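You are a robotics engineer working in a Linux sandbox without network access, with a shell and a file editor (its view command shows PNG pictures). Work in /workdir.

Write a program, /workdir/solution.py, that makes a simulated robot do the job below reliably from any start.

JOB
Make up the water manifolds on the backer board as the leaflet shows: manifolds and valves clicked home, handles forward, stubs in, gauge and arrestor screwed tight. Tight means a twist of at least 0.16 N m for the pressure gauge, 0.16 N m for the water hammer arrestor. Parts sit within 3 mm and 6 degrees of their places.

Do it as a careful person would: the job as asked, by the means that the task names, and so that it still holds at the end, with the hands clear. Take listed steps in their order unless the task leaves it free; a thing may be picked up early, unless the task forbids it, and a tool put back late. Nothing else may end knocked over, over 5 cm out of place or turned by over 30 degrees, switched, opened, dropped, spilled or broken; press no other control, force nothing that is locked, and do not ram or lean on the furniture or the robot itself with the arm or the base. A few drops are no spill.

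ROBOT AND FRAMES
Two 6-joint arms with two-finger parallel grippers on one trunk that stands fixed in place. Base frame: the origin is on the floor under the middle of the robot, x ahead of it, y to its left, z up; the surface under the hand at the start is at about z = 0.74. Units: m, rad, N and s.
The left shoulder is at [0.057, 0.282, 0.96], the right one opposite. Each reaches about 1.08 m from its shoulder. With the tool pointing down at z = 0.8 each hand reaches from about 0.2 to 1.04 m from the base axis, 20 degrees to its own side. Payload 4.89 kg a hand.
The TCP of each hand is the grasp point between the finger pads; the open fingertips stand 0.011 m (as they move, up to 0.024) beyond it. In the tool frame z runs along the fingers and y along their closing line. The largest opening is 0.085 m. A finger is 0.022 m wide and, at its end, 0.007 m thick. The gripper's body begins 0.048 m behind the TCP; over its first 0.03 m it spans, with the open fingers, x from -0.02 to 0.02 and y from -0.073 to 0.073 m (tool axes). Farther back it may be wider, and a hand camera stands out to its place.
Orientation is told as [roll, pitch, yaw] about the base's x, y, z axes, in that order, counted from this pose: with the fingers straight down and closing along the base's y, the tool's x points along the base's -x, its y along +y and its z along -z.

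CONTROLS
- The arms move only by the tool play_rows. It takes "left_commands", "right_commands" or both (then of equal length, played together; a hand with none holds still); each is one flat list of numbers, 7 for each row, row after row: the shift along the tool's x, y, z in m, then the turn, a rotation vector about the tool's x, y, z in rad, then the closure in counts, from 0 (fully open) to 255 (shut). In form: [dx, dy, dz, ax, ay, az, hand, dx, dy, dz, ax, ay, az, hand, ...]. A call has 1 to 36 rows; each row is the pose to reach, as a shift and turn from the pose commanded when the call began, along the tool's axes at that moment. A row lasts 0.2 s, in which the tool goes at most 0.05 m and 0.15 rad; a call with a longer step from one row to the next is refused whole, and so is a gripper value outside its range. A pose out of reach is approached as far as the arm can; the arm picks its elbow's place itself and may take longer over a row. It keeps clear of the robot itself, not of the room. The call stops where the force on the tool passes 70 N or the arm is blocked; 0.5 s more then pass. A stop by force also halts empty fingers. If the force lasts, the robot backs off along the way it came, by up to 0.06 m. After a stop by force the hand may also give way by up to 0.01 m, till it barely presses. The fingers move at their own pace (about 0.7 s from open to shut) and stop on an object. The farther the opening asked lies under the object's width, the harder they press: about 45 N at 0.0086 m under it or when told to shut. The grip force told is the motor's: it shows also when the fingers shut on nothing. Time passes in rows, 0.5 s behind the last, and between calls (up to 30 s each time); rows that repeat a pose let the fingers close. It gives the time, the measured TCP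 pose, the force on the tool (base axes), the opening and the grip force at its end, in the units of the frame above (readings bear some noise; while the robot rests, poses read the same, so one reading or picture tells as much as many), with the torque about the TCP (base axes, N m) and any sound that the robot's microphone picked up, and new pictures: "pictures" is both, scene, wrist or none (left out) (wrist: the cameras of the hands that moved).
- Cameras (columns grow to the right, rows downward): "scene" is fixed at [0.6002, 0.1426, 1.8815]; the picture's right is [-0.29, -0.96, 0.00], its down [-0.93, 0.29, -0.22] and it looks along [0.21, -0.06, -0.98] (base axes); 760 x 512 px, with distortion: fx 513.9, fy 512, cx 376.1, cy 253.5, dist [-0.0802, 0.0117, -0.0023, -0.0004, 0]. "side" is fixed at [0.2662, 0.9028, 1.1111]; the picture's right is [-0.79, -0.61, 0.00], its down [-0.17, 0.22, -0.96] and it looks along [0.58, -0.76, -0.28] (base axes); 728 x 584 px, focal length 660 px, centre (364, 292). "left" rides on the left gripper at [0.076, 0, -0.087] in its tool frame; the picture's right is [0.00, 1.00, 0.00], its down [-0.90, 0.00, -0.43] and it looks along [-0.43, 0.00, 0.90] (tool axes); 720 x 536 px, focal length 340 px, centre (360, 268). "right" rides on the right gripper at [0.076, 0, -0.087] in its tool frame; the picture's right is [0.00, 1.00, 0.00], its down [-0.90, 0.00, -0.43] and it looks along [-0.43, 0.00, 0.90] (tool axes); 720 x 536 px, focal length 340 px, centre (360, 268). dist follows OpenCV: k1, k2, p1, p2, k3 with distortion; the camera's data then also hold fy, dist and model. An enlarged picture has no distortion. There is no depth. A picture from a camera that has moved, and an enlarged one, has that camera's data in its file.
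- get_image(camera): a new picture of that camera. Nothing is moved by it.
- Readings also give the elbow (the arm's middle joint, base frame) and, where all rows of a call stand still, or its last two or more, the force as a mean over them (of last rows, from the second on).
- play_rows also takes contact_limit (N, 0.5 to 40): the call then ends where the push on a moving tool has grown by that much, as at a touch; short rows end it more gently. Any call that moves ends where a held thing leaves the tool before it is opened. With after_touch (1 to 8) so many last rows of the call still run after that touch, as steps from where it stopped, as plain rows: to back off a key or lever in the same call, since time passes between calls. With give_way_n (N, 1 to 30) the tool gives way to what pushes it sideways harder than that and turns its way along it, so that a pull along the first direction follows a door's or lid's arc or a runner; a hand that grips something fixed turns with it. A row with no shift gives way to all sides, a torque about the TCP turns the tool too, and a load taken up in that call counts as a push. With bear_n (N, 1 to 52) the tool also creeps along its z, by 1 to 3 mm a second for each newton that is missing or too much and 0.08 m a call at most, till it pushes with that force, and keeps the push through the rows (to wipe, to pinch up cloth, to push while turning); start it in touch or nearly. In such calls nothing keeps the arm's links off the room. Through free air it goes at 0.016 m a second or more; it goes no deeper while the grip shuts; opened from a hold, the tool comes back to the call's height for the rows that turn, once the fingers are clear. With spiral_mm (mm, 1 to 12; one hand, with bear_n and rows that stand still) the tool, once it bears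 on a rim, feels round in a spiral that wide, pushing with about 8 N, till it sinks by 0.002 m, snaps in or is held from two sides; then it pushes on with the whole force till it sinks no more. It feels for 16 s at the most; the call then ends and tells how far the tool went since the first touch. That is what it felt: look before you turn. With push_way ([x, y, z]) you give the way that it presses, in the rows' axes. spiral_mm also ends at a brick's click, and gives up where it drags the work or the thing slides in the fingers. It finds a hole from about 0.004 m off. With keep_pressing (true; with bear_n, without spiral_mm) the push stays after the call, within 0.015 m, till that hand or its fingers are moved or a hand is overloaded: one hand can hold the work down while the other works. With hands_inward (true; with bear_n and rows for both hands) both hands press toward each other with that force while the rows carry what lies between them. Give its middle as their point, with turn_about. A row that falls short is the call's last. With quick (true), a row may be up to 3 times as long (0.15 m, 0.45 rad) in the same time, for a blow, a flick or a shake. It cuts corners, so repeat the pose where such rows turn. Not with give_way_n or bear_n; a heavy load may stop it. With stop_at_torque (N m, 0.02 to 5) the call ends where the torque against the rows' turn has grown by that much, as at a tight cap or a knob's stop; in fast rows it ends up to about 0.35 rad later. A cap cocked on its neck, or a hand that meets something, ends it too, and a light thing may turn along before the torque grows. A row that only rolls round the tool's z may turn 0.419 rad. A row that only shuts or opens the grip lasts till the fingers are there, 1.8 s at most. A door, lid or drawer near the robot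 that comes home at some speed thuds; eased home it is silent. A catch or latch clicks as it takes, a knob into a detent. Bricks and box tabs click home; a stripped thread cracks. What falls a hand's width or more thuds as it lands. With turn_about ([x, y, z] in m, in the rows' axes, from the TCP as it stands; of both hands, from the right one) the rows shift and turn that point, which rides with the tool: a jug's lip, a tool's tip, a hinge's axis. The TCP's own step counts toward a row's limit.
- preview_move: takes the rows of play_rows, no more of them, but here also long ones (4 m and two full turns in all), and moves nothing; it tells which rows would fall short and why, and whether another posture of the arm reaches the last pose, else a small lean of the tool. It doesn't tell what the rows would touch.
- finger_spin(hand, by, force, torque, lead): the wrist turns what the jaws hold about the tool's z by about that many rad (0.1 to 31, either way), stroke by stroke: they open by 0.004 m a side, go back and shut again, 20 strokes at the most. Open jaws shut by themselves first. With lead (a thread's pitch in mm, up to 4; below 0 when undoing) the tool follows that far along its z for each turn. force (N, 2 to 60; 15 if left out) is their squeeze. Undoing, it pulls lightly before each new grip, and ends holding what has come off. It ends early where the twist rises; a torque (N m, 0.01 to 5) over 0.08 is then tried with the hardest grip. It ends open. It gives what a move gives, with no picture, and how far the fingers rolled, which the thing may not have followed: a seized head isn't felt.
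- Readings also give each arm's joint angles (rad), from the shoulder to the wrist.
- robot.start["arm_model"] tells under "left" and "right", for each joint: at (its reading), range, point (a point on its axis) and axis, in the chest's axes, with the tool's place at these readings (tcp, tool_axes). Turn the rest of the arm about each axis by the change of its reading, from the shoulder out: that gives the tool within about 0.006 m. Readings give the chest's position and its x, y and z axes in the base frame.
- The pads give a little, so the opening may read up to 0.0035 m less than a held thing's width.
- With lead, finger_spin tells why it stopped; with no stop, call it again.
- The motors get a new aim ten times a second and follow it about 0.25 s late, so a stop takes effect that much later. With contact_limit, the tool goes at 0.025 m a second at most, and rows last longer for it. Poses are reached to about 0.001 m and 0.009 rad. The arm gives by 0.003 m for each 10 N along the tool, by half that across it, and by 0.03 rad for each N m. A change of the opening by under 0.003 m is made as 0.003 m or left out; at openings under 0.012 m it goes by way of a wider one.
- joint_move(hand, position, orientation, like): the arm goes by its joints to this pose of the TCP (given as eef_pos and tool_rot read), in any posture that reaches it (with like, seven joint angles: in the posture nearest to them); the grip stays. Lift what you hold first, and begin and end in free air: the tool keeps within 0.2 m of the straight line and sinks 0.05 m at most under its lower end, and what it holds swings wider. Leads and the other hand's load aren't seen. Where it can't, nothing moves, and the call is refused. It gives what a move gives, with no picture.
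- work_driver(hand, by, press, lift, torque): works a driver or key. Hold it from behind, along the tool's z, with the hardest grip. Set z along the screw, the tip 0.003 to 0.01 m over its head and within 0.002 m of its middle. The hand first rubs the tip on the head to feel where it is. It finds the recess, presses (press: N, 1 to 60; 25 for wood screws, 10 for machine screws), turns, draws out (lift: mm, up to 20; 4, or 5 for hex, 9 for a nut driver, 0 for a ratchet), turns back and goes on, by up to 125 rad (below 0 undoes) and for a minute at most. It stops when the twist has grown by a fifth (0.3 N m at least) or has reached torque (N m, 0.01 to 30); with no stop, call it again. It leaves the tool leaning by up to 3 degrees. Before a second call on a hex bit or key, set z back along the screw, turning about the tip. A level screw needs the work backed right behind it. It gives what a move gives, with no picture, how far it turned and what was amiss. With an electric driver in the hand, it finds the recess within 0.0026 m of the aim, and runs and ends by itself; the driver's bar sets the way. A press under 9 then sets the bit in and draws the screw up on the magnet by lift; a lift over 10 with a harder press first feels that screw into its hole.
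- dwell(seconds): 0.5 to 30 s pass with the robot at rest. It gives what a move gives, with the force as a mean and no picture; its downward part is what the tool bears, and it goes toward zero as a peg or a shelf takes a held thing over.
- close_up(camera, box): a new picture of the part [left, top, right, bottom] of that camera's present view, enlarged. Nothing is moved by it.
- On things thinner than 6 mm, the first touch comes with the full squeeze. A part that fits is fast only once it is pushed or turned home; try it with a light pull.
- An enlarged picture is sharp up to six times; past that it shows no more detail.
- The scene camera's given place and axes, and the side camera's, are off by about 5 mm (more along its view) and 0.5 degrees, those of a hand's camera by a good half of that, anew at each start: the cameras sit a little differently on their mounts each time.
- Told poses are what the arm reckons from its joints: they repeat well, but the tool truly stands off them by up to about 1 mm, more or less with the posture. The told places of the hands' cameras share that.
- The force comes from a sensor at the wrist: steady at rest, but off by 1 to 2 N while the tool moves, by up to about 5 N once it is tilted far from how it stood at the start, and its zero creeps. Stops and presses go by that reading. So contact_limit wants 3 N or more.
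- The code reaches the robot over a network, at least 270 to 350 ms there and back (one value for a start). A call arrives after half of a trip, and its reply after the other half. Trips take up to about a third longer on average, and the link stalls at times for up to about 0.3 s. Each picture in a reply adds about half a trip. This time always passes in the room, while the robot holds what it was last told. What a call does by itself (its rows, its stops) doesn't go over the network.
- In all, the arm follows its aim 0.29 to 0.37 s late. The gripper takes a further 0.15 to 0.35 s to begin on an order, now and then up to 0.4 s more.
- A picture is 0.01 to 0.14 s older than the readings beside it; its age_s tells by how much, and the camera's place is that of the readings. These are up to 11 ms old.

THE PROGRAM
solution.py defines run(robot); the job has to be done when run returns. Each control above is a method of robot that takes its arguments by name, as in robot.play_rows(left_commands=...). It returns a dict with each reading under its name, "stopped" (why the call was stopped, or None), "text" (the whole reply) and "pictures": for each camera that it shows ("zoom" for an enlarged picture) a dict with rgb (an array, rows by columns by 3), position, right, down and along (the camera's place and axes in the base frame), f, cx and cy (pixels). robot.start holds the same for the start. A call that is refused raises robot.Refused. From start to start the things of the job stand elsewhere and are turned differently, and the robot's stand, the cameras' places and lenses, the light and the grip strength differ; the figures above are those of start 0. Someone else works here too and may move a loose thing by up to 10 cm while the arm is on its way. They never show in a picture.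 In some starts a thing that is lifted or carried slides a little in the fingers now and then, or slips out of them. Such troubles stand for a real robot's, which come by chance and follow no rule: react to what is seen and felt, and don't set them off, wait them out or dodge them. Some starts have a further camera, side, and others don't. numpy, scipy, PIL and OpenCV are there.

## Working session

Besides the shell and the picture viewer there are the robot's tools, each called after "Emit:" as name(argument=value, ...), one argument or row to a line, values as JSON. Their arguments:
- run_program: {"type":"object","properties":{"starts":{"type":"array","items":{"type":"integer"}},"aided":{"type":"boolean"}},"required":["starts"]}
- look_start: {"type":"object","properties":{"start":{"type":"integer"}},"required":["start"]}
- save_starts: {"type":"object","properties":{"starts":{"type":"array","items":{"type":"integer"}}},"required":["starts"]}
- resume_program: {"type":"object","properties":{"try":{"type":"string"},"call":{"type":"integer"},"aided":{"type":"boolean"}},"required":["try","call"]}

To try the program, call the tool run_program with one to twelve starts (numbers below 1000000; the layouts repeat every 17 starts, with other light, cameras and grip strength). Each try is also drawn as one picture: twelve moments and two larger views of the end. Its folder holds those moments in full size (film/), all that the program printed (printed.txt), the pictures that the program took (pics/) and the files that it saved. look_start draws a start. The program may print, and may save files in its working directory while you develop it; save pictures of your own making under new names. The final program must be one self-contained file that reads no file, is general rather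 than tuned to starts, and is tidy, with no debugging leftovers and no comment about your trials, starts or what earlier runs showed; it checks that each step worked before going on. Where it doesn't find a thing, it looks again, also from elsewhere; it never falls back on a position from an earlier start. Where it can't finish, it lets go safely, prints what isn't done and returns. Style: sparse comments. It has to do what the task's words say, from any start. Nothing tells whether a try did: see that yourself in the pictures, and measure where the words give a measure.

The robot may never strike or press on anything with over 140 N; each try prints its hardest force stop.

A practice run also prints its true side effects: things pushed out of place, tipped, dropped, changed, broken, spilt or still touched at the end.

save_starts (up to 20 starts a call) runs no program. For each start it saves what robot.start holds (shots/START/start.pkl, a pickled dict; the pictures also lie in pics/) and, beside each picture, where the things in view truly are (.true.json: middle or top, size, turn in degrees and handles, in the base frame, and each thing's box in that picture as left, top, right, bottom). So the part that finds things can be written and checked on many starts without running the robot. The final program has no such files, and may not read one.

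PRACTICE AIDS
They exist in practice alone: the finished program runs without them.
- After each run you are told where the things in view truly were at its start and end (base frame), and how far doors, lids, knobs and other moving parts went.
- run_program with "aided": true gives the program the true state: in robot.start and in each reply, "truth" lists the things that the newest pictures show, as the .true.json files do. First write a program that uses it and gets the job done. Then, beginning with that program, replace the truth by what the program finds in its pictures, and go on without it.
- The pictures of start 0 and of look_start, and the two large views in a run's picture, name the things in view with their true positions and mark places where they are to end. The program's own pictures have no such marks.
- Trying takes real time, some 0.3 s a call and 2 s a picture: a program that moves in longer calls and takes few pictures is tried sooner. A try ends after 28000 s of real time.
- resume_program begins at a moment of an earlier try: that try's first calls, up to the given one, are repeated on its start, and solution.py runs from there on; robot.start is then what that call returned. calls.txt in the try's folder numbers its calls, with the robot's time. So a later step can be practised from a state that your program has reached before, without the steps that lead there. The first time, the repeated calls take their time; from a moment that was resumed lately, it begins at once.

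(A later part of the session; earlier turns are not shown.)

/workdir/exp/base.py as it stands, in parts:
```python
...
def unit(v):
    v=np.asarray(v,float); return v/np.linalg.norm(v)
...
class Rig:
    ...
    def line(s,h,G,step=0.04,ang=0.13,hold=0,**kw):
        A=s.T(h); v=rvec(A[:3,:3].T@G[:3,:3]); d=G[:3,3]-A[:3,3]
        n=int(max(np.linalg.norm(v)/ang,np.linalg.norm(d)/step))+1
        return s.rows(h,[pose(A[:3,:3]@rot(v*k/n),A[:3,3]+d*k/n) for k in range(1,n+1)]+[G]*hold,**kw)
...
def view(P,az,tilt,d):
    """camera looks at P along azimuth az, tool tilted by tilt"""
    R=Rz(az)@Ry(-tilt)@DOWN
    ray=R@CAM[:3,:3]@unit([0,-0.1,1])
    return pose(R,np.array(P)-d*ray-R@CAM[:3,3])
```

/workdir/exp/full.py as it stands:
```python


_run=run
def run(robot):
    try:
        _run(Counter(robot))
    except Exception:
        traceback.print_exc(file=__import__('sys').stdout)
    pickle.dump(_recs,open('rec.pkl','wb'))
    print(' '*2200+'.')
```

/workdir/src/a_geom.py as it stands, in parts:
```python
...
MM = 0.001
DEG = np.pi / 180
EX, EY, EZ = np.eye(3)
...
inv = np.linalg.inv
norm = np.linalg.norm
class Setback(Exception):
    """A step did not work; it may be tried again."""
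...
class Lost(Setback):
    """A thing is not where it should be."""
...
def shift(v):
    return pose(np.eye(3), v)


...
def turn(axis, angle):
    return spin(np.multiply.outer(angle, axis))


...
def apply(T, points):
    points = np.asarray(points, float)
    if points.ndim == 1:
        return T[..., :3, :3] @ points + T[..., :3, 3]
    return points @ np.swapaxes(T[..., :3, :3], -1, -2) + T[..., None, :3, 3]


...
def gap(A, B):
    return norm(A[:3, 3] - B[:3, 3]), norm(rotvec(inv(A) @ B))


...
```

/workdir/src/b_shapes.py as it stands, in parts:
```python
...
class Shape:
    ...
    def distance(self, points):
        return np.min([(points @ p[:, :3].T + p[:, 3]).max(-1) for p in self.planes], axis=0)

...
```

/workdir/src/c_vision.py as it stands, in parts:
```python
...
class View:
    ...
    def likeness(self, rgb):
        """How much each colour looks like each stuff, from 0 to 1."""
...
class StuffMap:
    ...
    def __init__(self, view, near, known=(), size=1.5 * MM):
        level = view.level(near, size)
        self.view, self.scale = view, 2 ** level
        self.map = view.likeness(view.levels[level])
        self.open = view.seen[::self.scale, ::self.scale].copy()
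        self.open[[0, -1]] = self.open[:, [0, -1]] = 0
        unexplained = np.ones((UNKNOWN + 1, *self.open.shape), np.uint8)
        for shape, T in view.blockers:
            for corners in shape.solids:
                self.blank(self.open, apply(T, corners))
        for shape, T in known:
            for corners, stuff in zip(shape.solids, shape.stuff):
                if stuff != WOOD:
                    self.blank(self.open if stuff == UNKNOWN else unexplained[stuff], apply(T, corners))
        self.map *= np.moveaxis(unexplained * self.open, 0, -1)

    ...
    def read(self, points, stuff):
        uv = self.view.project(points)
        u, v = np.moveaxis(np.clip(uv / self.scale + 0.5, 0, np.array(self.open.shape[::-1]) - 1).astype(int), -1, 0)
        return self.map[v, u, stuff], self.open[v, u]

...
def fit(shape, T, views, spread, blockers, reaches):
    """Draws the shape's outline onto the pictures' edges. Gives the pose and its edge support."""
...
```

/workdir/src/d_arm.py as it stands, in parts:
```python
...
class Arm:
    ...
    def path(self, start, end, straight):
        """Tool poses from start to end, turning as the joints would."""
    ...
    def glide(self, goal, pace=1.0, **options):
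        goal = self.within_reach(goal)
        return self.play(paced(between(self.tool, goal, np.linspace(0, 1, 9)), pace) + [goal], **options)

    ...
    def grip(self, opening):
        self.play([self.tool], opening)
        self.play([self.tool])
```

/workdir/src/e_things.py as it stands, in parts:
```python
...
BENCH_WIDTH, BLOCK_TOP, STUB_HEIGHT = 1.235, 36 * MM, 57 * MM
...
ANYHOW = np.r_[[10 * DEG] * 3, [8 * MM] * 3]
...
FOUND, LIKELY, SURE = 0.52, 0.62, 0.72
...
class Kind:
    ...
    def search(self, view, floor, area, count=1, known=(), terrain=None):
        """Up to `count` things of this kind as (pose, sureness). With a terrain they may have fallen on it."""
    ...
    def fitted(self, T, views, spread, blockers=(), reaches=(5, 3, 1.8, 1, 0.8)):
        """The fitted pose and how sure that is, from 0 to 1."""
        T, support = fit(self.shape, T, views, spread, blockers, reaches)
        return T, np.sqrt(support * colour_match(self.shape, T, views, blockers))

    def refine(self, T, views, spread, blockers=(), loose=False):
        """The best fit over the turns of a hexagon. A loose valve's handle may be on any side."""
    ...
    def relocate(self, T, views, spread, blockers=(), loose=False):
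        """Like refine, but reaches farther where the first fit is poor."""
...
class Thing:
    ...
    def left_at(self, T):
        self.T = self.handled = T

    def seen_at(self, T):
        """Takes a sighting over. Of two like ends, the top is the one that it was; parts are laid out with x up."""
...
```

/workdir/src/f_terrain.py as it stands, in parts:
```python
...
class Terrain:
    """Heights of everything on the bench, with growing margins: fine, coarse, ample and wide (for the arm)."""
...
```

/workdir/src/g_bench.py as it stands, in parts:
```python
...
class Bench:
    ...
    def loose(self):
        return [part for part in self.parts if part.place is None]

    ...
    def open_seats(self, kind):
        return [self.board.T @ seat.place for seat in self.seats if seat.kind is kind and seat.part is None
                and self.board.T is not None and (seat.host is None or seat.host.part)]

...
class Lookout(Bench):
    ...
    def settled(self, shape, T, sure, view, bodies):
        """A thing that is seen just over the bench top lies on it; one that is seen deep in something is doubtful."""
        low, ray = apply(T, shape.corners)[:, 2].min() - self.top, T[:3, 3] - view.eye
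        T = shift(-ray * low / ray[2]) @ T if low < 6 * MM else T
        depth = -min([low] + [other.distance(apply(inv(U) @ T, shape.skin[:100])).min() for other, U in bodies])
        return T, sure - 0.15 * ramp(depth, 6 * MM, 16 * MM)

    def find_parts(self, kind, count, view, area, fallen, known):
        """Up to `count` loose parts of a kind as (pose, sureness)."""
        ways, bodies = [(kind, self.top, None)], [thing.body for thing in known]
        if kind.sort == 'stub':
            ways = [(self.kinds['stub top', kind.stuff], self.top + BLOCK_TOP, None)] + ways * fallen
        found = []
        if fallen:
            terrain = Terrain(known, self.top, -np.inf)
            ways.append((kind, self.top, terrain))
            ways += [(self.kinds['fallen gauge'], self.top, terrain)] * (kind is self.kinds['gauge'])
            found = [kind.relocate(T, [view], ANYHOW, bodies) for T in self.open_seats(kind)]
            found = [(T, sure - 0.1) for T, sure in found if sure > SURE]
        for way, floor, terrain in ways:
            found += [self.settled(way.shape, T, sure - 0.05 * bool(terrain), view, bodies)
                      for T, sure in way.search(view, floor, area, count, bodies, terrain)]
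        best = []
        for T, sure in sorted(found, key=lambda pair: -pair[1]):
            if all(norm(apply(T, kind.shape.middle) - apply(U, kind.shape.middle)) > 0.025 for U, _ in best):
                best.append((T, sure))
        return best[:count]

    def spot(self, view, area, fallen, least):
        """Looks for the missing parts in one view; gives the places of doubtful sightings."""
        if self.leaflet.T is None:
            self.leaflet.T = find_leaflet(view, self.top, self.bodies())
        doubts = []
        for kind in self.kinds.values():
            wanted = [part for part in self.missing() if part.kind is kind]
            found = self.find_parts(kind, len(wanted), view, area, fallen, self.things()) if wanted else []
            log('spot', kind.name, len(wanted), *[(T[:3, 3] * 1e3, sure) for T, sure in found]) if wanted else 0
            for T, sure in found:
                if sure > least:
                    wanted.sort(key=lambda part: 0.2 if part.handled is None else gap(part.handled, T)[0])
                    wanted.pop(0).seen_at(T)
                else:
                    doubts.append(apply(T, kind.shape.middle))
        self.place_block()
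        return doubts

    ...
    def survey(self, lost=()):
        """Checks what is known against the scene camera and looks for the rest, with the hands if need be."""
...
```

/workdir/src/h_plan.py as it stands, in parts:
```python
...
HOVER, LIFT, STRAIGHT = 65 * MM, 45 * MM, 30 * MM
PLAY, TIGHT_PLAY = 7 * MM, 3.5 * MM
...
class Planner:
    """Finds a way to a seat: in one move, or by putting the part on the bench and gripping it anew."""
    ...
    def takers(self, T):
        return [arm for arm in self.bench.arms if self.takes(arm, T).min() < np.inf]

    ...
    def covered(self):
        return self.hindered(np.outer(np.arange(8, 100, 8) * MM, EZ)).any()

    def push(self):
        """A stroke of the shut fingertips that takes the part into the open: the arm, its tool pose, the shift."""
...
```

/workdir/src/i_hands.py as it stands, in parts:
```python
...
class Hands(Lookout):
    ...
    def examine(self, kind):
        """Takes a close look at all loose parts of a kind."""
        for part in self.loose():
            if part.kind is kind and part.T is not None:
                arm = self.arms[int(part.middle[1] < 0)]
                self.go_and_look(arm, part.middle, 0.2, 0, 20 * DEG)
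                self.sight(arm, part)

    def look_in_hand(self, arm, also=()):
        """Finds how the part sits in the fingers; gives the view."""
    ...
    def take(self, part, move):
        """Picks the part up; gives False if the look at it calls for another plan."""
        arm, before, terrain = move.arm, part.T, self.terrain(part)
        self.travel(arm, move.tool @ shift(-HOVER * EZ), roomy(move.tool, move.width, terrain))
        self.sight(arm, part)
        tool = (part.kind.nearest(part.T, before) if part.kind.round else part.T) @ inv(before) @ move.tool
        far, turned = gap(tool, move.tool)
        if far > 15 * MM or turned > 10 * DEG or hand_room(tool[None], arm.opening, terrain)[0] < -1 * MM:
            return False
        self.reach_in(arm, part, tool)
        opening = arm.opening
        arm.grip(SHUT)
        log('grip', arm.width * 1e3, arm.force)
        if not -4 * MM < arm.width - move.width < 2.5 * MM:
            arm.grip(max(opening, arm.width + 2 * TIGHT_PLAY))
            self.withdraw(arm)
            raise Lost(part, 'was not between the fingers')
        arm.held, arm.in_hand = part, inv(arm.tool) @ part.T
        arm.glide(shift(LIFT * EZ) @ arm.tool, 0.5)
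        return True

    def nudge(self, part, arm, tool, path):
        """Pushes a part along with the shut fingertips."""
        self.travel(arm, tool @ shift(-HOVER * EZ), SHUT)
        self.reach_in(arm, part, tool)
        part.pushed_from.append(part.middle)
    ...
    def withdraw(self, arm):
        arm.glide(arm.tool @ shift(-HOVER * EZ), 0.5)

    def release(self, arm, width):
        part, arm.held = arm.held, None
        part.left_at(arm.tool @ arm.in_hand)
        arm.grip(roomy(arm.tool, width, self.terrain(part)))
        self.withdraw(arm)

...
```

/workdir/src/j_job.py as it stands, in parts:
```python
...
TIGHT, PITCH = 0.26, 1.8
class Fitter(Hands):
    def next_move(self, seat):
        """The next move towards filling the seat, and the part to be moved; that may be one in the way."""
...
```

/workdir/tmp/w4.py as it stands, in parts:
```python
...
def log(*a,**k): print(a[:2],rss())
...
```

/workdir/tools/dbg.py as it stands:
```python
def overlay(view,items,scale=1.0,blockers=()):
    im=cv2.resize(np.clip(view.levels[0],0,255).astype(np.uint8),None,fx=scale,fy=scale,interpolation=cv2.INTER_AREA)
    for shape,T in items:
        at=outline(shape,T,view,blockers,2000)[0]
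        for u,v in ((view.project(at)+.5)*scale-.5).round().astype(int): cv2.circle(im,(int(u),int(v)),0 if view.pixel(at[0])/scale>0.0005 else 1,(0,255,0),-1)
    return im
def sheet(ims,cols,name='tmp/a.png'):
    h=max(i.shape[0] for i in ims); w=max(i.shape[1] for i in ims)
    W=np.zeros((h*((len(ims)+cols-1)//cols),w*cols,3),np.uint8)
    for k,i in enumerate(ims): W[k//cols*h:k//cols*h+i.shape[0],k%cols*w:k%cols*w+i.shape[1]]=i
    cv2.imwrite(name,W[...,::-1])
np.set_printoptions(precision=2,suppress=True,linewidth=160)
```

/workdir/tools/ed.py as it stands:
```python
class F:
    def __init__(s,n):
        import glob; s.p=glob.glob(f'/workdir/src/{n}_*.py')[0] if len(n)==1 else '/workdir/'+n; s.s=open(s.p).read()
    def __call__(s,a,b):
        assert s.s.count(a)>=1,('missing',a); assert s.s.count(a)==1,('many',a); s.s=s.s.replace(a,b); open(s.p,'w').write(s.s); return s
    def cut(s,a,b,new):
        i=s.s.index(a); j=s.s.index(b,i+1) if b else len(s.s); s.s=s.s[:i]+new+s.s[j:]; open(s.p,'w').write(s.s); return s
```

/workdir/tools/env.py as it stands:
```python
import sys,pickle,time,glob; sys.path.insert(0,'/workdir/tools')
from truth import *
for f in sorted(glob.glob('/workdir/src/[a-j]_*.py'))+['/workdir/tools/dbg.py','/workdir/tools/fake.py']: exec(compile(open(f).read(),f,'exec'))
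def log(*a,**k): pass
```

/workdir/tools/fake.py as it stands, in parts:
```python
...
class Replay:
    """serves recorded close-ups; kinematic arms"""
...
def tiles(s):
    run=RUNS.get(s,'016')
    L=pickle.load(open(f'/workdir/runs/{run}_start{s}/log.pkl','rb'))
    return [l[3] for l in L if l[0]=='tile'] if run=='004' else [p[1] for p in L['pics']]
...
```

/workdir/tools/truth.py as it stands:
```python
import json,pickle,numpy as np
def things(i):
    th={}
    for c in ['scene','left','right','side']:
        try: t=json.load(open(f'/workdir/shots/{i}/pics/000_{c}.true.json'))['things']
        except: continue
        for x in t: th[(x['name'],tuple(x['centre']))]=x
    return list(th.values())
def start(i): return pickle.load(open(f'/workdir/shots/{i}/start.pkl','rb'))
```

```bash
cd /workdir && for i in 4 5 6 7 8 9; do echo "--- w$i"; cat tmp/w$i.py; done; echo; cat tmp/t12.py; cat tools/fake.py; ls runs; ls runs/024_start55 | head; ls runs/024_start55/pics | wc -l; free -m
```

```text
--- w4
import resource,tracemalloc
exec(open('tools/env.py').read())
rss=lambda:resource.getrusage(0).ru_maxrss//1024
print('import',rss())
s=int(sys.argv[1]); r=Replay(start(s),tiles(s)); print('data',rss())
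b=Fitter(r); b.get_bearings=lambda:None; b.look_about=lambda h:[]; print('init',rss())
def log(*a,**k): print(a[:2],rss())
b.survey(); print(rss())
b.next_move(b.seats[0]); print('plan',rss())
--- w5
exec(open('/workdir/tools/env.py').read()); from util import load
R='/workdir/runs/024_start55/pics/'
P=lambda n:load(R+f'{n:03d}_zoom.png')
st=start(4); st['pictures']=dict(st['pictures'],scene=load(R+'000_scene.png'))
def log(*a,**k): print(*a)
b=Fitter(Replay(st,[P(n) for n in (4,5,6,7,8,9,10,11,12,15,17,20,22,25,29,32,34,37,39)])); b.look_about=lambda h:[]
def hv(arm,points,margin=0):
    v=View(b.robot.pics.pop(0),b.tints.get(arm.name),arm.mount); v.blockers=[(gripper_shape(85),v.told@inv(arm.told_camera))]
    if v.tint is None: v.tint=bench_tint([v],b.top,b.bodies())
    return v
b.hand_view=hv; b.go_and_look=lambda *a:None
b.survey()
pickle.dump(dict(T=[t.T for t in (b.board,b.leaflet,b.block,*b.parts)],m=[a.mount for a in b.arms],tints=b.tints,sm=b.scene_mount,e=(b.front,b.right,b.left)),open('/workdir/tmp/s55.pkl','wb'))
--- w6
exec(open('/workdir/tools/env.py').read()); from util import load
R='/workdir/runs/024_start55/pics/'
P=lambda n:load(R+f'{n:03d}_zoom.png')
st=start(4); st['pictures']=dict(st['pictures'],scene=load(R+'000_scene.png'))
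ims=[]
def log(*a,view=None,body=None,**k):
    print(*a)
    if body: ims.append(overlay(view,[body]))
b=Fitter(Replay(st)); S=pickle.load(open('/workdir/tmp/s55.pkl','rb'))
for t,T in zip((b.board,b.leaflet,b.block,*b.parts),S['T']): t.T=T
for a,m in zip(b.arms,S['m']): a.mount=m
b.tints,b.scene_mount=S['tints'],S['sm']; b.front,b.right,b.left=S['e']
for seat,part in list(zip(b.seats,b.parts))[:10]: seat.part,part.place=part,seat.place; seat.fast=seat.done=True
b.move_board(b.board.T); arm=b.arms[1]; seat=b.seats[10]
def V(n,w,arm=arm):
    v=View(P(n),b.tints[arm.name],arm.mount); arm.tool=v.told@inv(arm.told_camera); arm.width=w*MM; v.blockers=[(gripper_shape(w),arm.tool)]; return v
--- w7
exec(open('/workdir/tools/env.py').read()); from util import load
R='/workdir/runs/024_start55/pics/'
P=lambda n:load(R+f'{n:03d}_zoom.png')
st=start(4); st['pictures']=dict(st['pictures'],scene=load(R+'000_scene.png'))
ims=[]
def log(*a,view=None,body=None,**k):
    print(*a)
    if body: ims.append(overlay(view,[body]))
b=Fitter(Replay(st)); S=pickle.load(open('/workdir/tmp/s55.pkl','rb'))
for t,T in zip((b.board,b.leaflet,b.block,*b.parts),S['T']): t.T=T
for a,m in zip(b.arms,S['m']): a.mount=m
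b.tints,b.scene_mount=S['tints'],S['sm']; b.front,b.right,b.left=S['e']
for seat,part in list(zip(b.seats,b.parts))[:10]: seat.part,part.place=part,seat.place; seat.fast=seat.done=True
b.move_board(b.board.T); arm=b.arms[1]; seat=b.seats[10]
def V(n,w,arm=arm):
    v=View(P(n),b.tints[arm.name],arm.mount); arm.tool=v.told@inv(arm.told_camera); arm.width=w*MM; v.blockers=[(gripper_shape(w),arm.tool)]; return v
v=V(588,16); part=b.parts[10]; arm.held=part; arm.in_hand=inv(arm.tool)@shift(LIFT*EZ)@b.board.T@seat.place
b.hand_view=lambda *a:v
print(b.check_board(arm))
for n in (589,591):
    v=V(n,16); b.look_in_hand(arm); g=b.locate_seat(seat,v); print('goal-nominal',(g-b.board.T@seat.place)[:3,3]*1e3)
arm.held=None; part.place=inv(b.board.T)@g; b.move_board(b.board.T)
vs=[V(602,30),V(604,85),V(605,85)]; b.hand_view=lambda *a:vs.pop(0); b.go_and_look=lambda *a:None
print(b.inspect(arm,part)[1:])
sheet([cv2.resize(i,(540,402)) for i in ims],3,'/workdir/tmp/m.jpg')
--- w8
exec(open('/workdir/tools/env.py').read()); from util import load
R='/workdir/runs/024_start55/pics/'
P=lambda n:load(R+f'{n:03d}_zoom.png')
st=start(4); st['pictures']=dict(st['pictures'],scene=load(R+'000_scene.png'))
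ims=[]
def log(*a,view=None,body=None,**k):
    print(*a)
    if body: ims.append(overlay(view,[body]))
b=Fitter(Replay(st)); S=pickle.load(open('/workdir/tmp/s55.pkl','rb'))
for t,T in zip((b.board,b.leaflet,b.block,*b.parts),S['T']): t.T=T
for a,m in zip(b.arms,S['m']): a.mount=m
b.tints,b.scene_mount=S['tints'],S['sm']; b.front,b.right,b.left=S['e']
for seat,part in list(zip(b.seats,b.parts))[:4]: seat.part,part.place=part,seat.place; seat.fast=seat.done=True
b.move_board(b.board.T); arm=b.arms[0]; seat=b.seats[4]
def V(n,w,arm=arm):
    v=View(P(n),b.tints[arm.name],arm.mount); arm.tool=v.told@inv(arm.told_camera); arm.width=w*MM; v.blockers=[(gripper_shape(w),arm.tool)]; return v
v=V(320,25); part=b.parts[4]; arm.held=part; arm.in_hand=inv(arm.tool)@shift(LIFT*EZ)@b.board.T@seat.place
b.hand_view=lambda *a:v
print(b.check_board(arm))
host=seat.host.part
for n in (321,324):
    v=V(n,25); b.look_in_hand(arm); g=b.locate_seat(seat,v); print('goal-nominal',(g-b.board.T@seat.place)[:3,3]*1e3, 'hand', (arm.tool@arm.in_hand-b.board.T@seat.place)[:3,3]*1e3)
    for d in (-1.5,0,1.5):
        U=host.T@shift(d*MM*EX)
        for T,s in (host.kind.relocate(U,[v],ON_BOARD,b.bodies(host)),host.kind.fitted(U,[v],ON_BOARD/3,b.bodies(host),(2,1.2,.8))): print('   ',d,round(s,3),(inv(host.T)@T)[:3,3]*1e3+(inv(host.T)@T)[:3,0]*40-[40,0,0],end='')
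        print()
sheet([cv2.resize(i,(540,402)) for i in ims],3,'/workdir/tmp/m.jpg')
--- w9
exec(open('/workdir/tools/env.py').read()); from util import load
R='/workdir/runs/024_start55/pics/'
P=lambda n:load(R+f'{n:03d}_zoom.png')
st=start(4); st['pictures']=dict(st['pictures'],scene=load(R+'000_scene.png'))
ims=[]
def log(*a,view=None,body=None,**k):
    print(*a)
    if body: ims.append(overlay(view,[body]))
b=Fitter(Replay(st)); S=pickle.load(open('/workdir/tmp/s55.pkl','rb'))
for t,T in zip((b.board,b.leaflet,b.block,*b.parts),S['T']): t.T=T
for a,m in zip(b.arms,S['m']): a.mount=m
b.tints,b.scene_mount=S['tints'],S['sm']; b.front,b.right,b.left=S['e']
for seat,part in list(zip(b.seats,b.parts))[:10]: seat.part,part.place=part,seat.place; seat.fast=seat.done=True
b.move_board(b.board.T); arm=b.arms[1]; seat=b.seats[10]
def V(n,w,arm=arm):
    v=View(P(n),b.tints[arm.name],arm.mount); arm.tool=v.told@inv(arm.told_camera); arm.width=w*MM; v.blockers=[(gripper_shape(w),arm.tool)]; return v
b.board.T=shift([-.0017,-.0006,0])@b.board.T; b.move_board(b.board.T)
for p,xy in zip(b.parts[10:],[(.654,-.334),(.7,-.396),(.639,-.443),(.708,-.342),(.646,-.388),(.692,-.45)]): p.T=shift([*xy,.797])
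part=b.parts[13]; part.left_at(shift([.003,.003,0])@b.board.T@seat.place)
b.robot.pics=[P(n) for n in range(607,616)]; b.look_about=lambda h:print('SWEEP',h) or []
b.survey([part]); print(part.T, (b.board.T@seat.place)[:3,3])
m=b.next_move(seat); print(m[0].cost,m[1].middle,Planner(b,part,b.board.T@seat.place).covered())

exec(open('tools/env.py').read())
for s in map(int,sys.argv[1:]):
    b=Fitter(Replay(start(s),tiles(s))); b.get_bearings=lambda:None; b.look_about=lambda h:[]; t=time.time()
    sures={}
    def log(*a,**k):
        if a[0]=='spot':
            for p,su in a[3:]: sures[tuple(p.round(3))]=su
    b.survey(); out=f'{s} {time.time()-t:.0f}s '
    0 and pickle.dump([(t.T) for t in (b.board,b.leaflet,b.block,*b.parts)]+[(b.front,b.right,b.left)],open(f'tmp/lay{s}.pkl','wb'))
    tr=things(s)
    for th in (b.board,b.leaflet,*b.parts):
        if th.T is None: out+=f' MISSING {th.name};'; continue
        if th.kind.sort=='stub' and abs(th.middle[2]-.797)>.003: out+=' BADSTUB'
        if th.kind.sort=='stub': out+=f" {sures[tuple((th.T[:3,3]*1e3).round(3))]:.2f}"
        if th.kind.sort in('screw','manifold'): out+=f" <{sures[tuple((th.T[:3,3]*1e3).round(3))]:.2f}>"
        if th.kind.sort=='valve':
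            x=min((x for x in tr if 'valve' in x['name']),key=lambda x:norm(np.array(x['centre'])-th.middle))
            h=-th.T[:3,1]; d=(np.degrees(np.arctan2(h[1],h[0]))-x['yaw']+180)%360-180 if 'yaw' in x else x
            out+='' if abs(d)>176 else f' BADVALVE {d}'
    print(out,flush=True)
import pickle
class Replay:
    """serves recorded close-ups; kinematic arms"""
    class Refused(Exception): pass
    def __init__(s,start,pics=()):
        s.start=start; s.pics=list(pics); s.state={k:v for k,v in start.items() if k not in('pictures','arm_model')}; s.t=0
    def close_up(s,camera,box): return {'pictures':{'zoom':s.pics.pop(0)}}
    def play_rows(s,**kw):
        for h in('left','right'):
            if h+'_commands' in kw:
                rows=np.array(kw[h+'_commands']).reshape(-1,7); assert len(rows)<=36
                D=shift(rows[:,:3])@spin(rows[:,3:6]); st=inv(np.concatenate([np.eye(4)[None],D[:-1]]))@D
                assert norm(st[:,:3,3],axis=1).max()<.05 and norm(rotvec(st),axis=1).max()<.15
                T=pose(Rotation.from_euler('xyz',s.state[h+'_tool_rot']).as_matrix(),s.state[h+'_eef_pos'])@DOWN@D[-1]
                s.state[h+'_eef_pos']=T[:3,3]; s.state[h+'_tool_rot']=Rotation.from_matrix((T@DOWN)[:3,:3]).as_euler('xyz')
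                s.state[h+'_width']=.085*(1-rows[-1,6]/255); s.t+=.2*len(rows)+.9
        return dict(s.state)
RUNS={0:'004',12:'004',13:'004',8:'006',3:'006',5:'006'}
def tiles(s):
    run=RUNS.get(s,'016')
    L=pickle.load(open(f'/workdir/runs/{run}_start{s}/log.pkl','rb'))
    return [l[3] for l in L if l[0]=='tile'] if run=='004' else [p[1] for p in L['pics']]
def lay(s,cls=None,pics=True):
    b=(cls or Fitter)(Replay(start(s),tiles(s) if pics else ())); L=pickle.load(open(f'/workdir/tmp/lay{s}.pkl','rb'))
    for t,T in zip((b.board,b.leaflet,b.block,*b.parts),L): t.T=T
    b.front,b.right,b.left=L[-1]; return b
002_start0
003_start2
004_start0
004_start12
004_start13
004_start8
005_start2
006_start13
006_start3
006_start5
006_start8
007_start5
008_start5
009_start5
010_start5
011_start5
012_start5
013_start5
014_start5
015_start3
015_start5
016_start1
016_start10
016_start11
016_start14
016_start15
016_start16
016_start2
016_start4
016_start6
016_start7
016_start9
017_start5
018_start2
018_start9
019_start17
019_start20
019_start26
019_start29
020_start9
021_start34
021_start37
021_start38
021_start43
022_start35
022_start36
022_start39
022_start40
022_start41
022_start42
022_start44
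022_start45
023_start45
024_start46
024_start47
024_start48
024_start49
024_start50
024_start51
024_start52
024_start53
024_start54
024_start55
024_start56
024_start57
calls.txt
film
film.png
pics
printed.txt
solution.py
2480
               total        used        free      shared  buff/cache   available
Mem:            3987         349        3421          13         448        3637
Swap:              0           0           0
```

```bash
cd /workdir && cp -r src keep/src_0640 && cat > tmp/e.py <<'E'
import sys; sys.path.insert(0,'tools')
from ed import F
F('e')('''        """Like refine, but reaches farther where the first fit is poor."""
        best = self.refine(T, views, spread, blockers, loose)
''','''        """The better of a close and a wide fit. Where both are poor, it searches by colour."""
        best = max(self.fitted(T, views, spread, blockers, (1.5, 1, 0.8)),
                   self.refine(T, views, spread, blockers, loose), key=lambda pair: pair[1])
''')
F('i')('''        T, sure = max(kind.fitted(expected, [view], ANYHOW, reaches=(1.2, 1, 0.8)),
                      kind.relocate(expected, [view], ANYHOW), key=lambda pair: pair[1])
''','''        T, sure = kind.relocate(expected, [view], ANYHOW)
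''')
j=F('j')
j("seat.part, part.place = part, inv(self.board.T) @ goal","seat.part, part.place = part, seat.place")
j('''                view = self.look_in_hand(arm, [(self.board.T @ seat.place)[:3, 3] - 0.05 * EZ])
''','''                view = self.look_in_hand(arm, apply(self.board.T @ seat.place, SURROUNDS))
''')
j('''TIGHT, PITCH = 0.26, 1.8
''','''TIGHT, PITCH = 0.26, 1.8
SURROUNDS = np.array([(-35, 0, -50), (35, 0, -50), (0, 0, -80)]) * MM
''')
j("off, turned = norm(apply(T, part.shape.middle) - part.middle), gap(T, part.T)[1]","off, turned = norm((apply(T, part.shape.middle) - part.middle) * [0.7, 0.7, 1]), gap(T, part.T)[1]")
j('''            seat.part = part.place = None
            raise Lost(part, 'does not sit right')
''','''            seat.part = part.place = None
            if off == np.inf:
                raise Lost(part, 'is not in its seat')
            part.seen_at(T)
            raise Setback(f'the {part.name} does not sit right')
''')
j('''class Fitter(Hands):
''','''class Fitter(Hands):
    def candidates(self, seat):
        """The loose parts that may fill the seat. One that is in its way has to be the next."""
        parts = [part for part in self.loose() if part.kind is seat.kind and part.T is not None]
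        way_in = shift(np.outer([0, LIFT / 2, LIFT], EZ)) @ self.board.T @ seat.place
        points = apply(way_in, seat.kind.shape.skin[:300]).reshape(-1, 3)
        return [part for part in parts if part.shape.distance(apply(inv(part.T), points)).min() < 2 * MM] or parts

''')
j('''        parts = [part for part in self.loose() if part.kind is seat.kind and part.T is not None]
        planners = [planner for planner in (Planner(self, part, goal) for part in parts) if not planner.covered()]
''','''        planners = [Planner(self, part, goal) for part in self.candidates(seat)]
        planners = [planner for planner in planners if not planner.covered()]
''')
j('''        for part in self.loose():
            if part.kind is seat.kind and part.T is not None:
                stroke = Planner(self, part, self.board.T @ seat.place).push()
                if stroke:
                    self.nudge(part, *stroke)
                    return self.examine(seat.kind)
''','''        for part in self.candidates(seat):
            stroke = Planner(self, part, self.board.T @ seat.place).push()
            if stroke:
                self.nudge(part, *stroke)
                return self.examine(seat.kind)
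''')
E
python tmp/e.py; cat > tmp/x1.py <<'E'
import tracemalloc
exec(open('tools/env.py').read())
s=int(sys.argv[1]); r=Replay(start(s),tiles(s))
b=Fitter(r); b.get_bearings=lambda:None; b.look_about=lambda h:[]
tracemalloc.start()
def wrap(cls,name):
    f=getattr(cls,name)
    def g(*a,**k):
        tracemalloc.reset_peak(); c=tracemalloc.get_traced_memory()[0]; out=f(*a,**k); p=tracemalloc.get_traced_memory()[1]
        if p-c>60e6: print(name,getattr(a[0],'name',''),c>>20,p>>20,getattr(out,'shape',''))
        return out
    setattr(cls,name,g)
wrap(StuffMap,'__init__'); wrap(StuffMap,'score'); wrap(Kind,'guesses'); wrap(Terrain,'room'); wrap(View,'__init__')
b.survey()
E
OMP_NUM_THREADS=1 python tmp/x1.py 12
```

```text
__init__  13 101 
__init__  54 198 
__init__  54 199 
__init__  54 199 
__init__  54 199 
guesses hot manifold 105 165 (243801, 4, 4)
guesses hot manifold 107 166 (243492, 4, 4)
guesses hot manifold 108 168 (243492, 4, 4)
__init__  54 633 
__init__  54 633 
__init__  54 633 
__init__  54 633 
__init__  54 633 
__init__  54 633 
```

```bash
cd /workdir && cat > tmp/e.py <<'E'
import sys; sys.path.insert(0,'tools')
from ed import F
F('c')('''        self.map = view.likeness(view.levels[level])
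''','''        self.map = np.vstack([view.likeness(rows).astype(np.float16) for rows in np.array_split(view.levels[level], 16)])
''')('''        return self.map[v, u, stuff], self.open[v, u]''','''        return self.map[v, u, stuff].astype(np.float32), self.open[v, u]''')
g=F('g')
g.cut('''    def find_parts(self''','''    def spot(self''','''    def off_board(self, T):
        foot = np.r_[T[:2, 3], self.top + 5 * MM]
        return self.board.T is None or self.board.shape.distance(apply(inv(self.board.T), foot)) > 15 * MM

    def find_parts(self, kind, count, view, area, fallen, known):
        """Up to `count` loose parts of a kind as (pose, sureness)."""
        ways, bodies = [(kind, self.top, None)], [thing.body for thing in known]
        if kind.sort == 'stub':
            ways = [(self.kinds['stub top', kind.stuff], self.top + BLOCK_TOP, None)] + ways * fallen
        found = []
        if fallen:
            terrain = Terrain(known, self.top, -np.inf)
            ways.append((kind, self.top, terrain))
            ways += [(self.kinds['fallen gauge'], self.top, terrain)] * (kind is self.kinds['gauge'])
            found = [kind.relocate(T, [view], ANYHOW, bodies) for T in self.open_seats(kind)]
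            found = [(T, sure - 0.1) for T, sure in found if sure > SURE]
            bodies += [(kind.shape, T) for T, _ in found]
        for way, floor, terrain in ways:
            found += [self.settled(way.shape, T, sure - 0.05 * bool(terrain), view, bodies)
                      for T, sure in way.search(view, floor, area, count, bodies, terrain)
                      if floor == self.top or self.off_board(T)]
        best = []
        for T, sure in sorted(found, key=lambda pair: -pair[1]):
            if all(norm(apply(T, kind.shape.middle) - apply(U, kind.shape.middle)) > 0.025 for U, _ in best):
                best.append((T, sure))
        return best[:count]

''')
i=F('i')
i('''            arm.grip(max(opening, arm.width + 2 * TIGHT_PLAY))
            self.withdraw(arm)
            raise Lost(part, 'was not between the fingers')
        arm.held, arm.in_hand = part, inv(arm.tool) @ part.T
        arm.glide(shift(LIFT * EZ) @ arm.tool, 0.5)
        return True
''','''            arm.grip(max(opening, arm.width + 2 * TIGHT_PLAY))
            self.withdraw(arm)
            raise Lost(part, 'was not between the fingers')
        arm.held, arm.in_hand, low = part, inv(arm.tool) @ part.T, arm.tool
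        if arm.glide(shift(LIFT * EZ) @ low, 0.5, contact_limit=20):
            arm.glide(low, contact_limit=20)
            self.release(arm, arm.width)
            raise Lost(part, 'does not come free')
        log('lifted', arm.force)
        return True
''')
E
python tmp/e.py; export OMP_NUM_THREADS=1; python tmp/x1.py 12; python tmp/w4.py 12 | tail -3; for i in 7 8 9; do echo w$i; python tmp/w$i.py; done
```

```text
__init__  13 101 
guesses hot manifold 67 127 (243801, 4, 4)
guesses hot manifold 69 128 (243492, 4, 4)
guesses hot manifold 70 130 (243492, 4, 4)
__init__  54 158 
__init__  54 158 
__init__  54 158 
__init__  54 158 
__init__  54 158 
__init__  54 158 
('survey', []) 298
298
plan 298
w7
host assembly 0.8156423570428377 [-1.66 -0.55 -0.59] [ 0.01  0.05 -0.03]
True
in hand cold stub 0.9909067602461872 [ 2.16 -0.3   1.48] [0.43 0.   0.  ]
host cold valve 0.8443956830702452 [-0.05 -0.    0.01] [-0.01  0.01  0.16]
goal-nominal [-0.04  0.03  0.  ]
in hand cold stub 0.9786922476627753 [ 0.03 -0.02  0.03] [0.01 0.07 0.  ]
host cold valve 0.8216584612794686 [-0.23 -0.2   0.06] [-0.01  0.   -0.02]
goal-nominal [-0.23 -0.19  0.  ]
SEATED cold stub 0.9868925591021432 [-0.11  0.02 -1.12] [ 0.46 -0.63  0.  ]
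(np.float64(0.0011222358592082172), np.float64(0.013618689192802732))
w8
host assembly 0.8911926623615726 [-2.96 -0.77 -0.39] [-0.03 -0.04 -0.14]
True
in hand cold valve 0.8133357228855363 [-0.66  0.38 -0.02] [-0.25  0.03  0.15]
host cold manifold 0.8990274927145847 [ 0.09  0.8  -0.06] [-0.01  0.01  0.17]
goal-nominal [-0.22  0.81  0.  ] hand [ 3.26  0.42 45.04]
    -1.5 0.885 [-1.08 -0.26 -0.02]    -1.5 0.863 [-1.35 -0.29  0.  ]
    0 0.899 [-0.79 -0.23 -0.08]    0 0.808 [-0.5  -0.18 -0.03]
    1.5 0.859 [-0.63 -0.2  -0.14]    1.5 0.741 [ 1.33  0.46 -0.01]
in hand cold valve 0.8476345206428374 [-0.18  0.05  0.24] [-0.06  0.01 -0.  ]
host cold manifold 0.9157562362933489 [ 0.34  0.7  -0.07] [-0.01  0.01  0.23]
goal-nominal [-0.08  0.71  0.  ] hand [ 0.31  0.33 36.63]
    -1.5 0.871 [-1.26 -0.13 -0.04]    -1.5 0.81 [-1.64 -0.15 -0.01]
    0 0.916 [-0.69 -0.1  -0.1 ]    0 0.919 [-0.27 -0.13 -0.01]
    1.5 0.9 [-0.28 -0.09 -0.11]    1.5 0.704 [ 1.45 -0.17 -0.01]
w9
spot cold stub 2 (array([ 708.27, -338.68,  797.05]), np.float64(0.7052714804558267))
spot cold stub 2 (array([795.49,  64.64, 883.89]), np.float64(0.7471494455116665)) (array([ 708.27, -338.68,  797.05]), np.float64(0.7052714804558267))
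survey ['cold stub', 'cold stub'] ['cold stub']
SWEEP [array([ 0.71, -0.34,  0.8 ]), array([0.8 , 0.07, 0.89]), array([ 0.64, -0.44,  0.8 ])]
[[-0.    1.   -0.01  0.8 ]
 [-1.   -0.    0.03  0.06]
 [ 0.03  0.01  1.    0.88]
 [ 0.    0.    0.    1.  ]] [0.79 0.06 0.89]Traceback (most recent call last):
  File "/workdir/tmp/w9.py", line 22, in <module>
    m=b.next_move(seat); print(m[0].cost,m[1].middle,Planner(b,part,b.board.T@seat.place).covered())
                               ~^^^
TypeError: 'NoneType' object is not subscriptable
```

```bash
cd /workdir && export OMP_NUM_THREADS=1; cat > tmp/x2.py <<'E'
exec(open('/workdir/tmp/w6.py').read())
for p,xy in zip(b.parts[10:],[(.654,-.334),(.7,-.396),(.639,-.443),(.708,-.342),(.646,-.388),(.692,-.45)]): p.T=shift([*xy,.797])
part=b.parts[13]; goal=b.board.T@seat.place; print(goal[:3,3]*1e3)
for d,tilt in (((0,0,0),0),((0,0,-5),0),((0,0,0),1.8),((1,1,-5),1.8),((2,2,0),0),((3,0,12),8),((0,0,21),0)):
    part.left_at(shift(np.array(d)*MM)@goal@turn(EX,tilt*DEG))
    P_=Planner(b,part,goal); m=b.next_move(seat)
    print(d,tilt,len(b.candidates(seat)),P_.covered(),[a.name for a in P_.takers(part.T)],m and (m[0].cost,m[0].final,m[1] is part))
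E
python tmp/x2.py
```

```text
[796.62  64.94 889.  ]
(0, 0, 0) 0 1 True ['left', 'right'] None
(0, 0, -5) 0 1 True ['left', 'right'] None
(0, 0, 0) 1.8 1 True ['left', 'right'] None
(1, 1, -5) 1.8 1 True ['left', 'right'] None
(2, 2, 0) 0 1 True ['left', 'right'] None
(3, 0, 12) 8 1 False ['left', 'right'] (np.float64(0.16144141439293969), True, True)
(0, 0, 21) 0 1 False ['left', 'right'] (np.float64(0.0018009863063412738), True, True)
```

```bash
cd /workdir && export OMP_NUM_THREADS=1; cat > tmp/e.py <<'E'
import sys; sys.path.insert(0,'tools')
from ed import F
F('h')('''        """Whether the part is in something else after each of these shifts."""
        points = apply(self.part.T, self.part.shape.skin[:200]) + np.vstack([np.zeros(3), shifts])[:, None]
''','''        """Whether the part has run into something else after each of these shifts along one line."""
        own, place = self.part.body
        leading = own.skin[own.skin_normal @ place[:3, :3].T @ unit(shifts[0]) > 0.2]
        points = apply(place, leading[:200]) + np.vstack([np.zeros(3), shifts])[:, None]
''')
E
python tmp/e.py; python tmp/x2.py; python tmp/w9.py | tail -3; cat tmp/w3.py; cat tmp/v2.py; cat tmp/t15.py
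```

```text
[796.62  64.94 889.  ]
(0, 0, 0) 0 1 False ['left', 'right'] (np.float64(0.0018009863063412738), True, True)
(0, 0, -5) 0 1 False ['left', 'right'] (np.float64(0.0018009863063412738), True, True)
(0, 0, 0) 1.8 1 False ['left', 'right'] (np.float64(0.034351806248623634), True, True)
(1, 1, -5) 1.8 1 False ['left', 'right'] (np.float64(0.03427408721741585), True, True)
(2, 2, 0) 0 1 False ['left', 'right'] (np.float64(0.0016474272694118964), True, True)
(3, 0, 12) 8 1 False ['left', 'right'] (np.float64(0.16144141439293969), True, True)
(0, 0, 21) 0 1 False ['left', 'right'] (np.float64(0.0018009863063412738), True, True)
 [ 0.03  0.01  1.    0.88]
 [ 0.    0.    0.    1.  ]] [0.79 0.06 0.89]
0.03367665774992582 [0.8  0.06 0.88] False
exec(open('/workdir/tools/env.py').read()); exec(open('/workdir/tools/rec.py').read())
np.set_printoptions(precision=1,suppress=True,linewidth=200)
import re
def log(*a,**k): print('     new',*[x if not isinstance(x,float) else round(x,3) for x in a],flush=True)
for s in sys.argv[2:]:
    run=f'/workdir/runs/022_start{s}'
    for l in open(run+'/printed.txt'):
        m=re.match(r'\d+ in hand (.*?) ([\d.]+) .*\[(\d+)\]',l)
        if not m or not re.search(sys.argv[1],m[1]): continue
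        b,arm,v=recorded(run,int(m[3])); b.hand_view=lambda *a:v
        print(s,l.rstrip())
        try: b.look_in_hand(arm)
        except Setback as e: print(e)
exec(open('tools/env.py').read()); exec(open('tools/rec.py').read())
np.set_printoptions(precision=2,suppress=True,linewidth=200)
def log(*a,**k): print(*a)
for s in map(int,sys.argv[1:]):
    b=lay(s); v=b.scene_view()
    for key,k in b.kinds.items():
        mine=[p for p in b.parts if p.kind is k]
        if not mine: continue
        t=time.time(); f=b.find_parts(k,len(mine)+1,v,b.bench_area(),True,b.things(*mine))
        print(s,k.name,f'{time.time()-t:.0f}s',[(round(min(norm(apply(T,k.shape.middle)-p.middle) for p in mine if p.T is not None)*1e3),round(float(su),2),round(float(T[2,2]),1)) for T,su in f],flush=True)
exec(open('tools/dry.py').read())
def log(*a,**k):
    global out
    if a[0]=='move': out+=f" {a[1].split()[-1][:3]}{a[2][0].upper()}{a[3]:.1f}"+('!' if isinstance(a[-1],str) else '')
    if a[0]=='SETBACK': out+=f' <<{a[1]}>>'
for s in map(int,sys.argv[1:]):
    out=''; t=time.time(); b=dry(s); b.work(); b.finish()
    print(s,f'{time.time()-t:.0f}s',f'{b.robot.t:.0f}',sum(not x.done for x in b.seats),out[:600],flush=True)
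```

```bash
cd /workdir && export OMP_NUM_THREADS=1; (python tmp/t12.py 0 1 2 3 4 5 6 7 8 > tmp/o1.txt 2>&1 &  python tmp/t12.py 9 10 11 12 13 14 15 16 > tmp/o2.txt 2>&1; wait); cat tmp/o1.txt tmp/o2.txt
```

```text
0 13s  <0.88> <0.84> <0.89> <0.95> BADVALVE 174.78055678980354 0.92 0.90 0.89 0.88 0.85 0.83
1 14s  <0.89> <0.90> <0.87> <0.91> 0.87 0.86 0.83 0.71 0.89 0.83
2 18s  MISSING cold manifold; <0.77> <0.71> <0.81> 0.85 0.85 0.81 0.81 0.86 0.82
3 15s  <0.85> <0.91> <0.83> <0.93> 0.90 0.90 0.89 0.87 0.88 0.84
4 14s  <0.89> <0.81> <0.87> <0.83> 0.72 0.72 0.71 MISSING cold stub; 0.78 0.78
5 15s  <0.70> <0.88> <0.92> <0.76> 0.86 0.85 0.84 0.83 0.89 0.83
6 11s  <0.76> <0.92> <0.87> <0.87> 0.86 0.84 0.84 0.77 0.87 0.83
7 15s  <0.78> <0.84> <0.88> <0.94> 0.87 0.86 0.85 0.83 0.83 0.81
8 14s  <0.78> <0.84> <0.80> <0.81> 0.88 0.87 0.84 0.84 0.87 0.83
9 15s  <0.65> <0.85> <0.83> <0.85> 0.86 0.85 0.84 0.83 0.83 0.81
10 11s  <0.85> <0.87> <0.91> <0.91> 0.88 0.87 0.86 0.83 0.86 0.84
11 14s  <0.87> <0.84> <0.87> <0.75> 0.86 0.85 0.84 0.82 0.85 0.84
12 24s  MISSING cold manifold; <0.90> <0.83> <0.89> 0.82 0.81 0.79 MISSING cold stub; 0.90 0.84
13 14s  <0.89> <0.93> <0.89> <0.78> 0.92 0.90 0.90 0.87 0.88 0.85
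14 13s  <0.87> <0.90> <0.89> <0.94> 0.90 0.89 0.89 0.89 0.87 0.85
15 14s  <0.90> <0.90> <0.87> <0.89> 0.90 0.88 0.86 0.86 0.85 0.84
16 12s  <0.86> <0.89> <0.86> <0.85> 0.86 0.85 0.83 0.82 0.81 0.81
```

```bash
cd /workdir && export OMP_NUM_THREADS=1; (python tmp/w3.py . 35 36 > tmp/o1.txt 2>&1 &  python tmp/w3.py . 39 40 > tmp/o2.txt 2>&1; wait); cat tmp/o1.txt tmp/o2.txt | python -c "
import sys,re
L=sys.stdin.read().split('\n'); n=0
for a,b in zip(L[::2],L[1::2]):
    m=re.search(r'in hand [a-z ]+ ([\d.]+)',a); k=re.search(r'in hand [a-z ]+ ([\d.]+) \[([^\]]*)\] \[([^\]]*)\]',b); n+=1
    if not k or float(k[1])<float(m[1])-.02 or max(abs(float(x)) for x in k[2].split())>1 or max(abs(float(x)) for x in k[3].split())>3: print(a);print(b)
print(n)" | head -80
```

```text
35 213 in hand cold manifold 0.894 [-13.23   0.01   6.32] [ -0.01 -39.89  -0.91] [10]
     new in hand cold manifold 0.894 [-13.2   0.    6.3] [ -0.  -39.9  -0.9]
35 249 in hand cold manifold 0.9051 [-1.09  0.28 -0.69] [-0.03 -0.76  0.08] [14]
     new in hand cold manifold 0.905 [-1.1  0.3 -0.7] [-0.  -0.8  0.1]
35 516 in hand water hammer arrestor 0.9109 [-1.65 -0.15 -0.69] [-0.02 -0.18  0.02] [39]
     new in hand water hammer arrestor 0.911 [-1.7 -0.2 -0.7] [-0.  -0.2  0. ]
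35 1257 in hand cold valve 0.8522 [-1.99  0.35  1.98] [1.26 1.48 0.35] [100]
     new in hand cold valve 0.852 [-2.   0.4  2. ] [1.3 1.5 0.4]
35 1288 in hand cold valve 0.817 [-1.05 -0.56  4.99] [ 0.54 -3.84  0.1 ] [104]
     new in hand cold valve 0.817 [-1.1 -0.6  5. ] [ 0.5 -3.8  0.1]
35 1414 in hand hot valve 0.8766 [-1.1  -0.26  1.19] [2.99 0.74 1.03] [120]
     new in hand hot valve 0.877 [-1.1 -0.3  1.2] [3.  0.7 1. ]
36 1351 in hand cold stub 1 [-1.66  0.23  0.96] [-0.25 -1.11  0.  ] [125]
     new in hand cold stub 1.0 [-1.7  0.2  1. ] [-0.3 -1.1  0. ]
36 1397 in hand cold stub 0.988 [-1.73  0.23  1.01] [-0.26 -1.16 -0.  ] [132]
     new in hand cold stub 0.988 [-1.8  0.2  1. ] [-0.3 -1.2 -0. ]
39 602 in hand cold valve 0.9134 [-0.38  0.09 -1.26] [-3.69 -0.22 -2.27] [41]
     new in hand cold valve 0.913 [-0.4  0.1 -1.3] [-3.7 -0.2 -2.3]
39 716 in hand cold valve 0.8761 [-0.54  0.25 -1.5 ] [-2.06 -0.91 -0.87] [53]
     new in hand cold valve 0.876 [-0.5  0.2 -1.5] [-2.1 -0.9 -0.9]
39 748 in hand cold valve 0.8192 [-0.32 -0.56  2.69] [ 0.41 -2.56  0.53] [57]
     new in hand cold valve 0.819 [-0.3 -0.6  2.7] [ 0.4 -2.6  0.5]
39 970 in hand hot valve 0.9014 [-1.59  0.45  1.11] [ 7.31 -0.03  4.44] [83]
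     new in hand hot valve 0.901 [-1.6  0.4  1.1] [ 7.3 -0.   4.4]
39 1079 in hand hot valve 0.9147 [-0.32  0.03 -0.79] [-3.34  0.1  -2.72] [96]
     new in hand hot valve 0.921 [-0.3  0.  -0.8] [-3.3  0.1 -2.7]
40 118 in hand cold manifold 0.8099 [-2.63 -0.    7.95] [ 0.04 -1.2  -0.03] [4]
     new in hand cold manifold 0.81 [-2.6 -0.   8. ] [ 0.  -1.2 -0. ]
40 210 in hand hot manifold 0.9153 [13.68  0.89  6.88] [ 0.47 39.14  0.48] [13]
     new in hand hot manifold 0.915 [13.7  0.9  6.9] [ 0.5 39.1  0.5]
40 306 in hand water hammer arrestor 0.6028 [-1.34 -0.04  1.  ] [0.13 0.38 0.13] [23]
     new in hand water hammer arrestor 0.603 [-1.3 -0.   1. ] [0.1 0.4 0.1]
40 1310 in hand hot valve 0.9121 [-2.35 -0.3   1.45] [ 0.16 -3.7   0.24] [96]
     new in hand hot valve 0.912 [-2.3 -0.3  1.4] [ 0.2 -3.7  0.2]
40 1416 in hand hot valve 0.9304 [0.24 0.   0.99] [ 4.62 -0.15 -0.1 ] [105]
     new in hand hot valve 0.93 [0.2 0.  1. ] [ 4.6 -0.1 -0.1]
40 1449 in hand hot valve 0.8598 [-0.37 -0.54  0.45] [-3.27 -1.51 -0.54] [109]
     new in hand hot valve 0.876 [-0.4 -0.5  0.5] [-3.3 -1.5 -0.5]
172
```

```bash
cd /workdir && python tools/tidy.py; ./mk exp/full.py; df -h /workdir | tail -1
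```

```text
long 393
once: []
2142 lines
/dev/vda        252G  5.3G   76G   7% /
```

```bash
cd /workdir && cat > tmp/e.py <<'E'
import sys; sys.path.insert(0,'tools')
from ed import F
F('c')('''        self.map = np.vstack([view.likeness(rows).astype(np.float16) for rows in np.array_split(view.levels[level], 16)])
''','''        bands = np.array_split(view.levels[level], 16)
        self.map = np.vstack([view.likeness(band).astype(np.float16) for band in bands])
''')
E
python tmp/e.py; python tools/tidy.py; ./mk exp/full.py
```

```text
once: []
2143 lines
```

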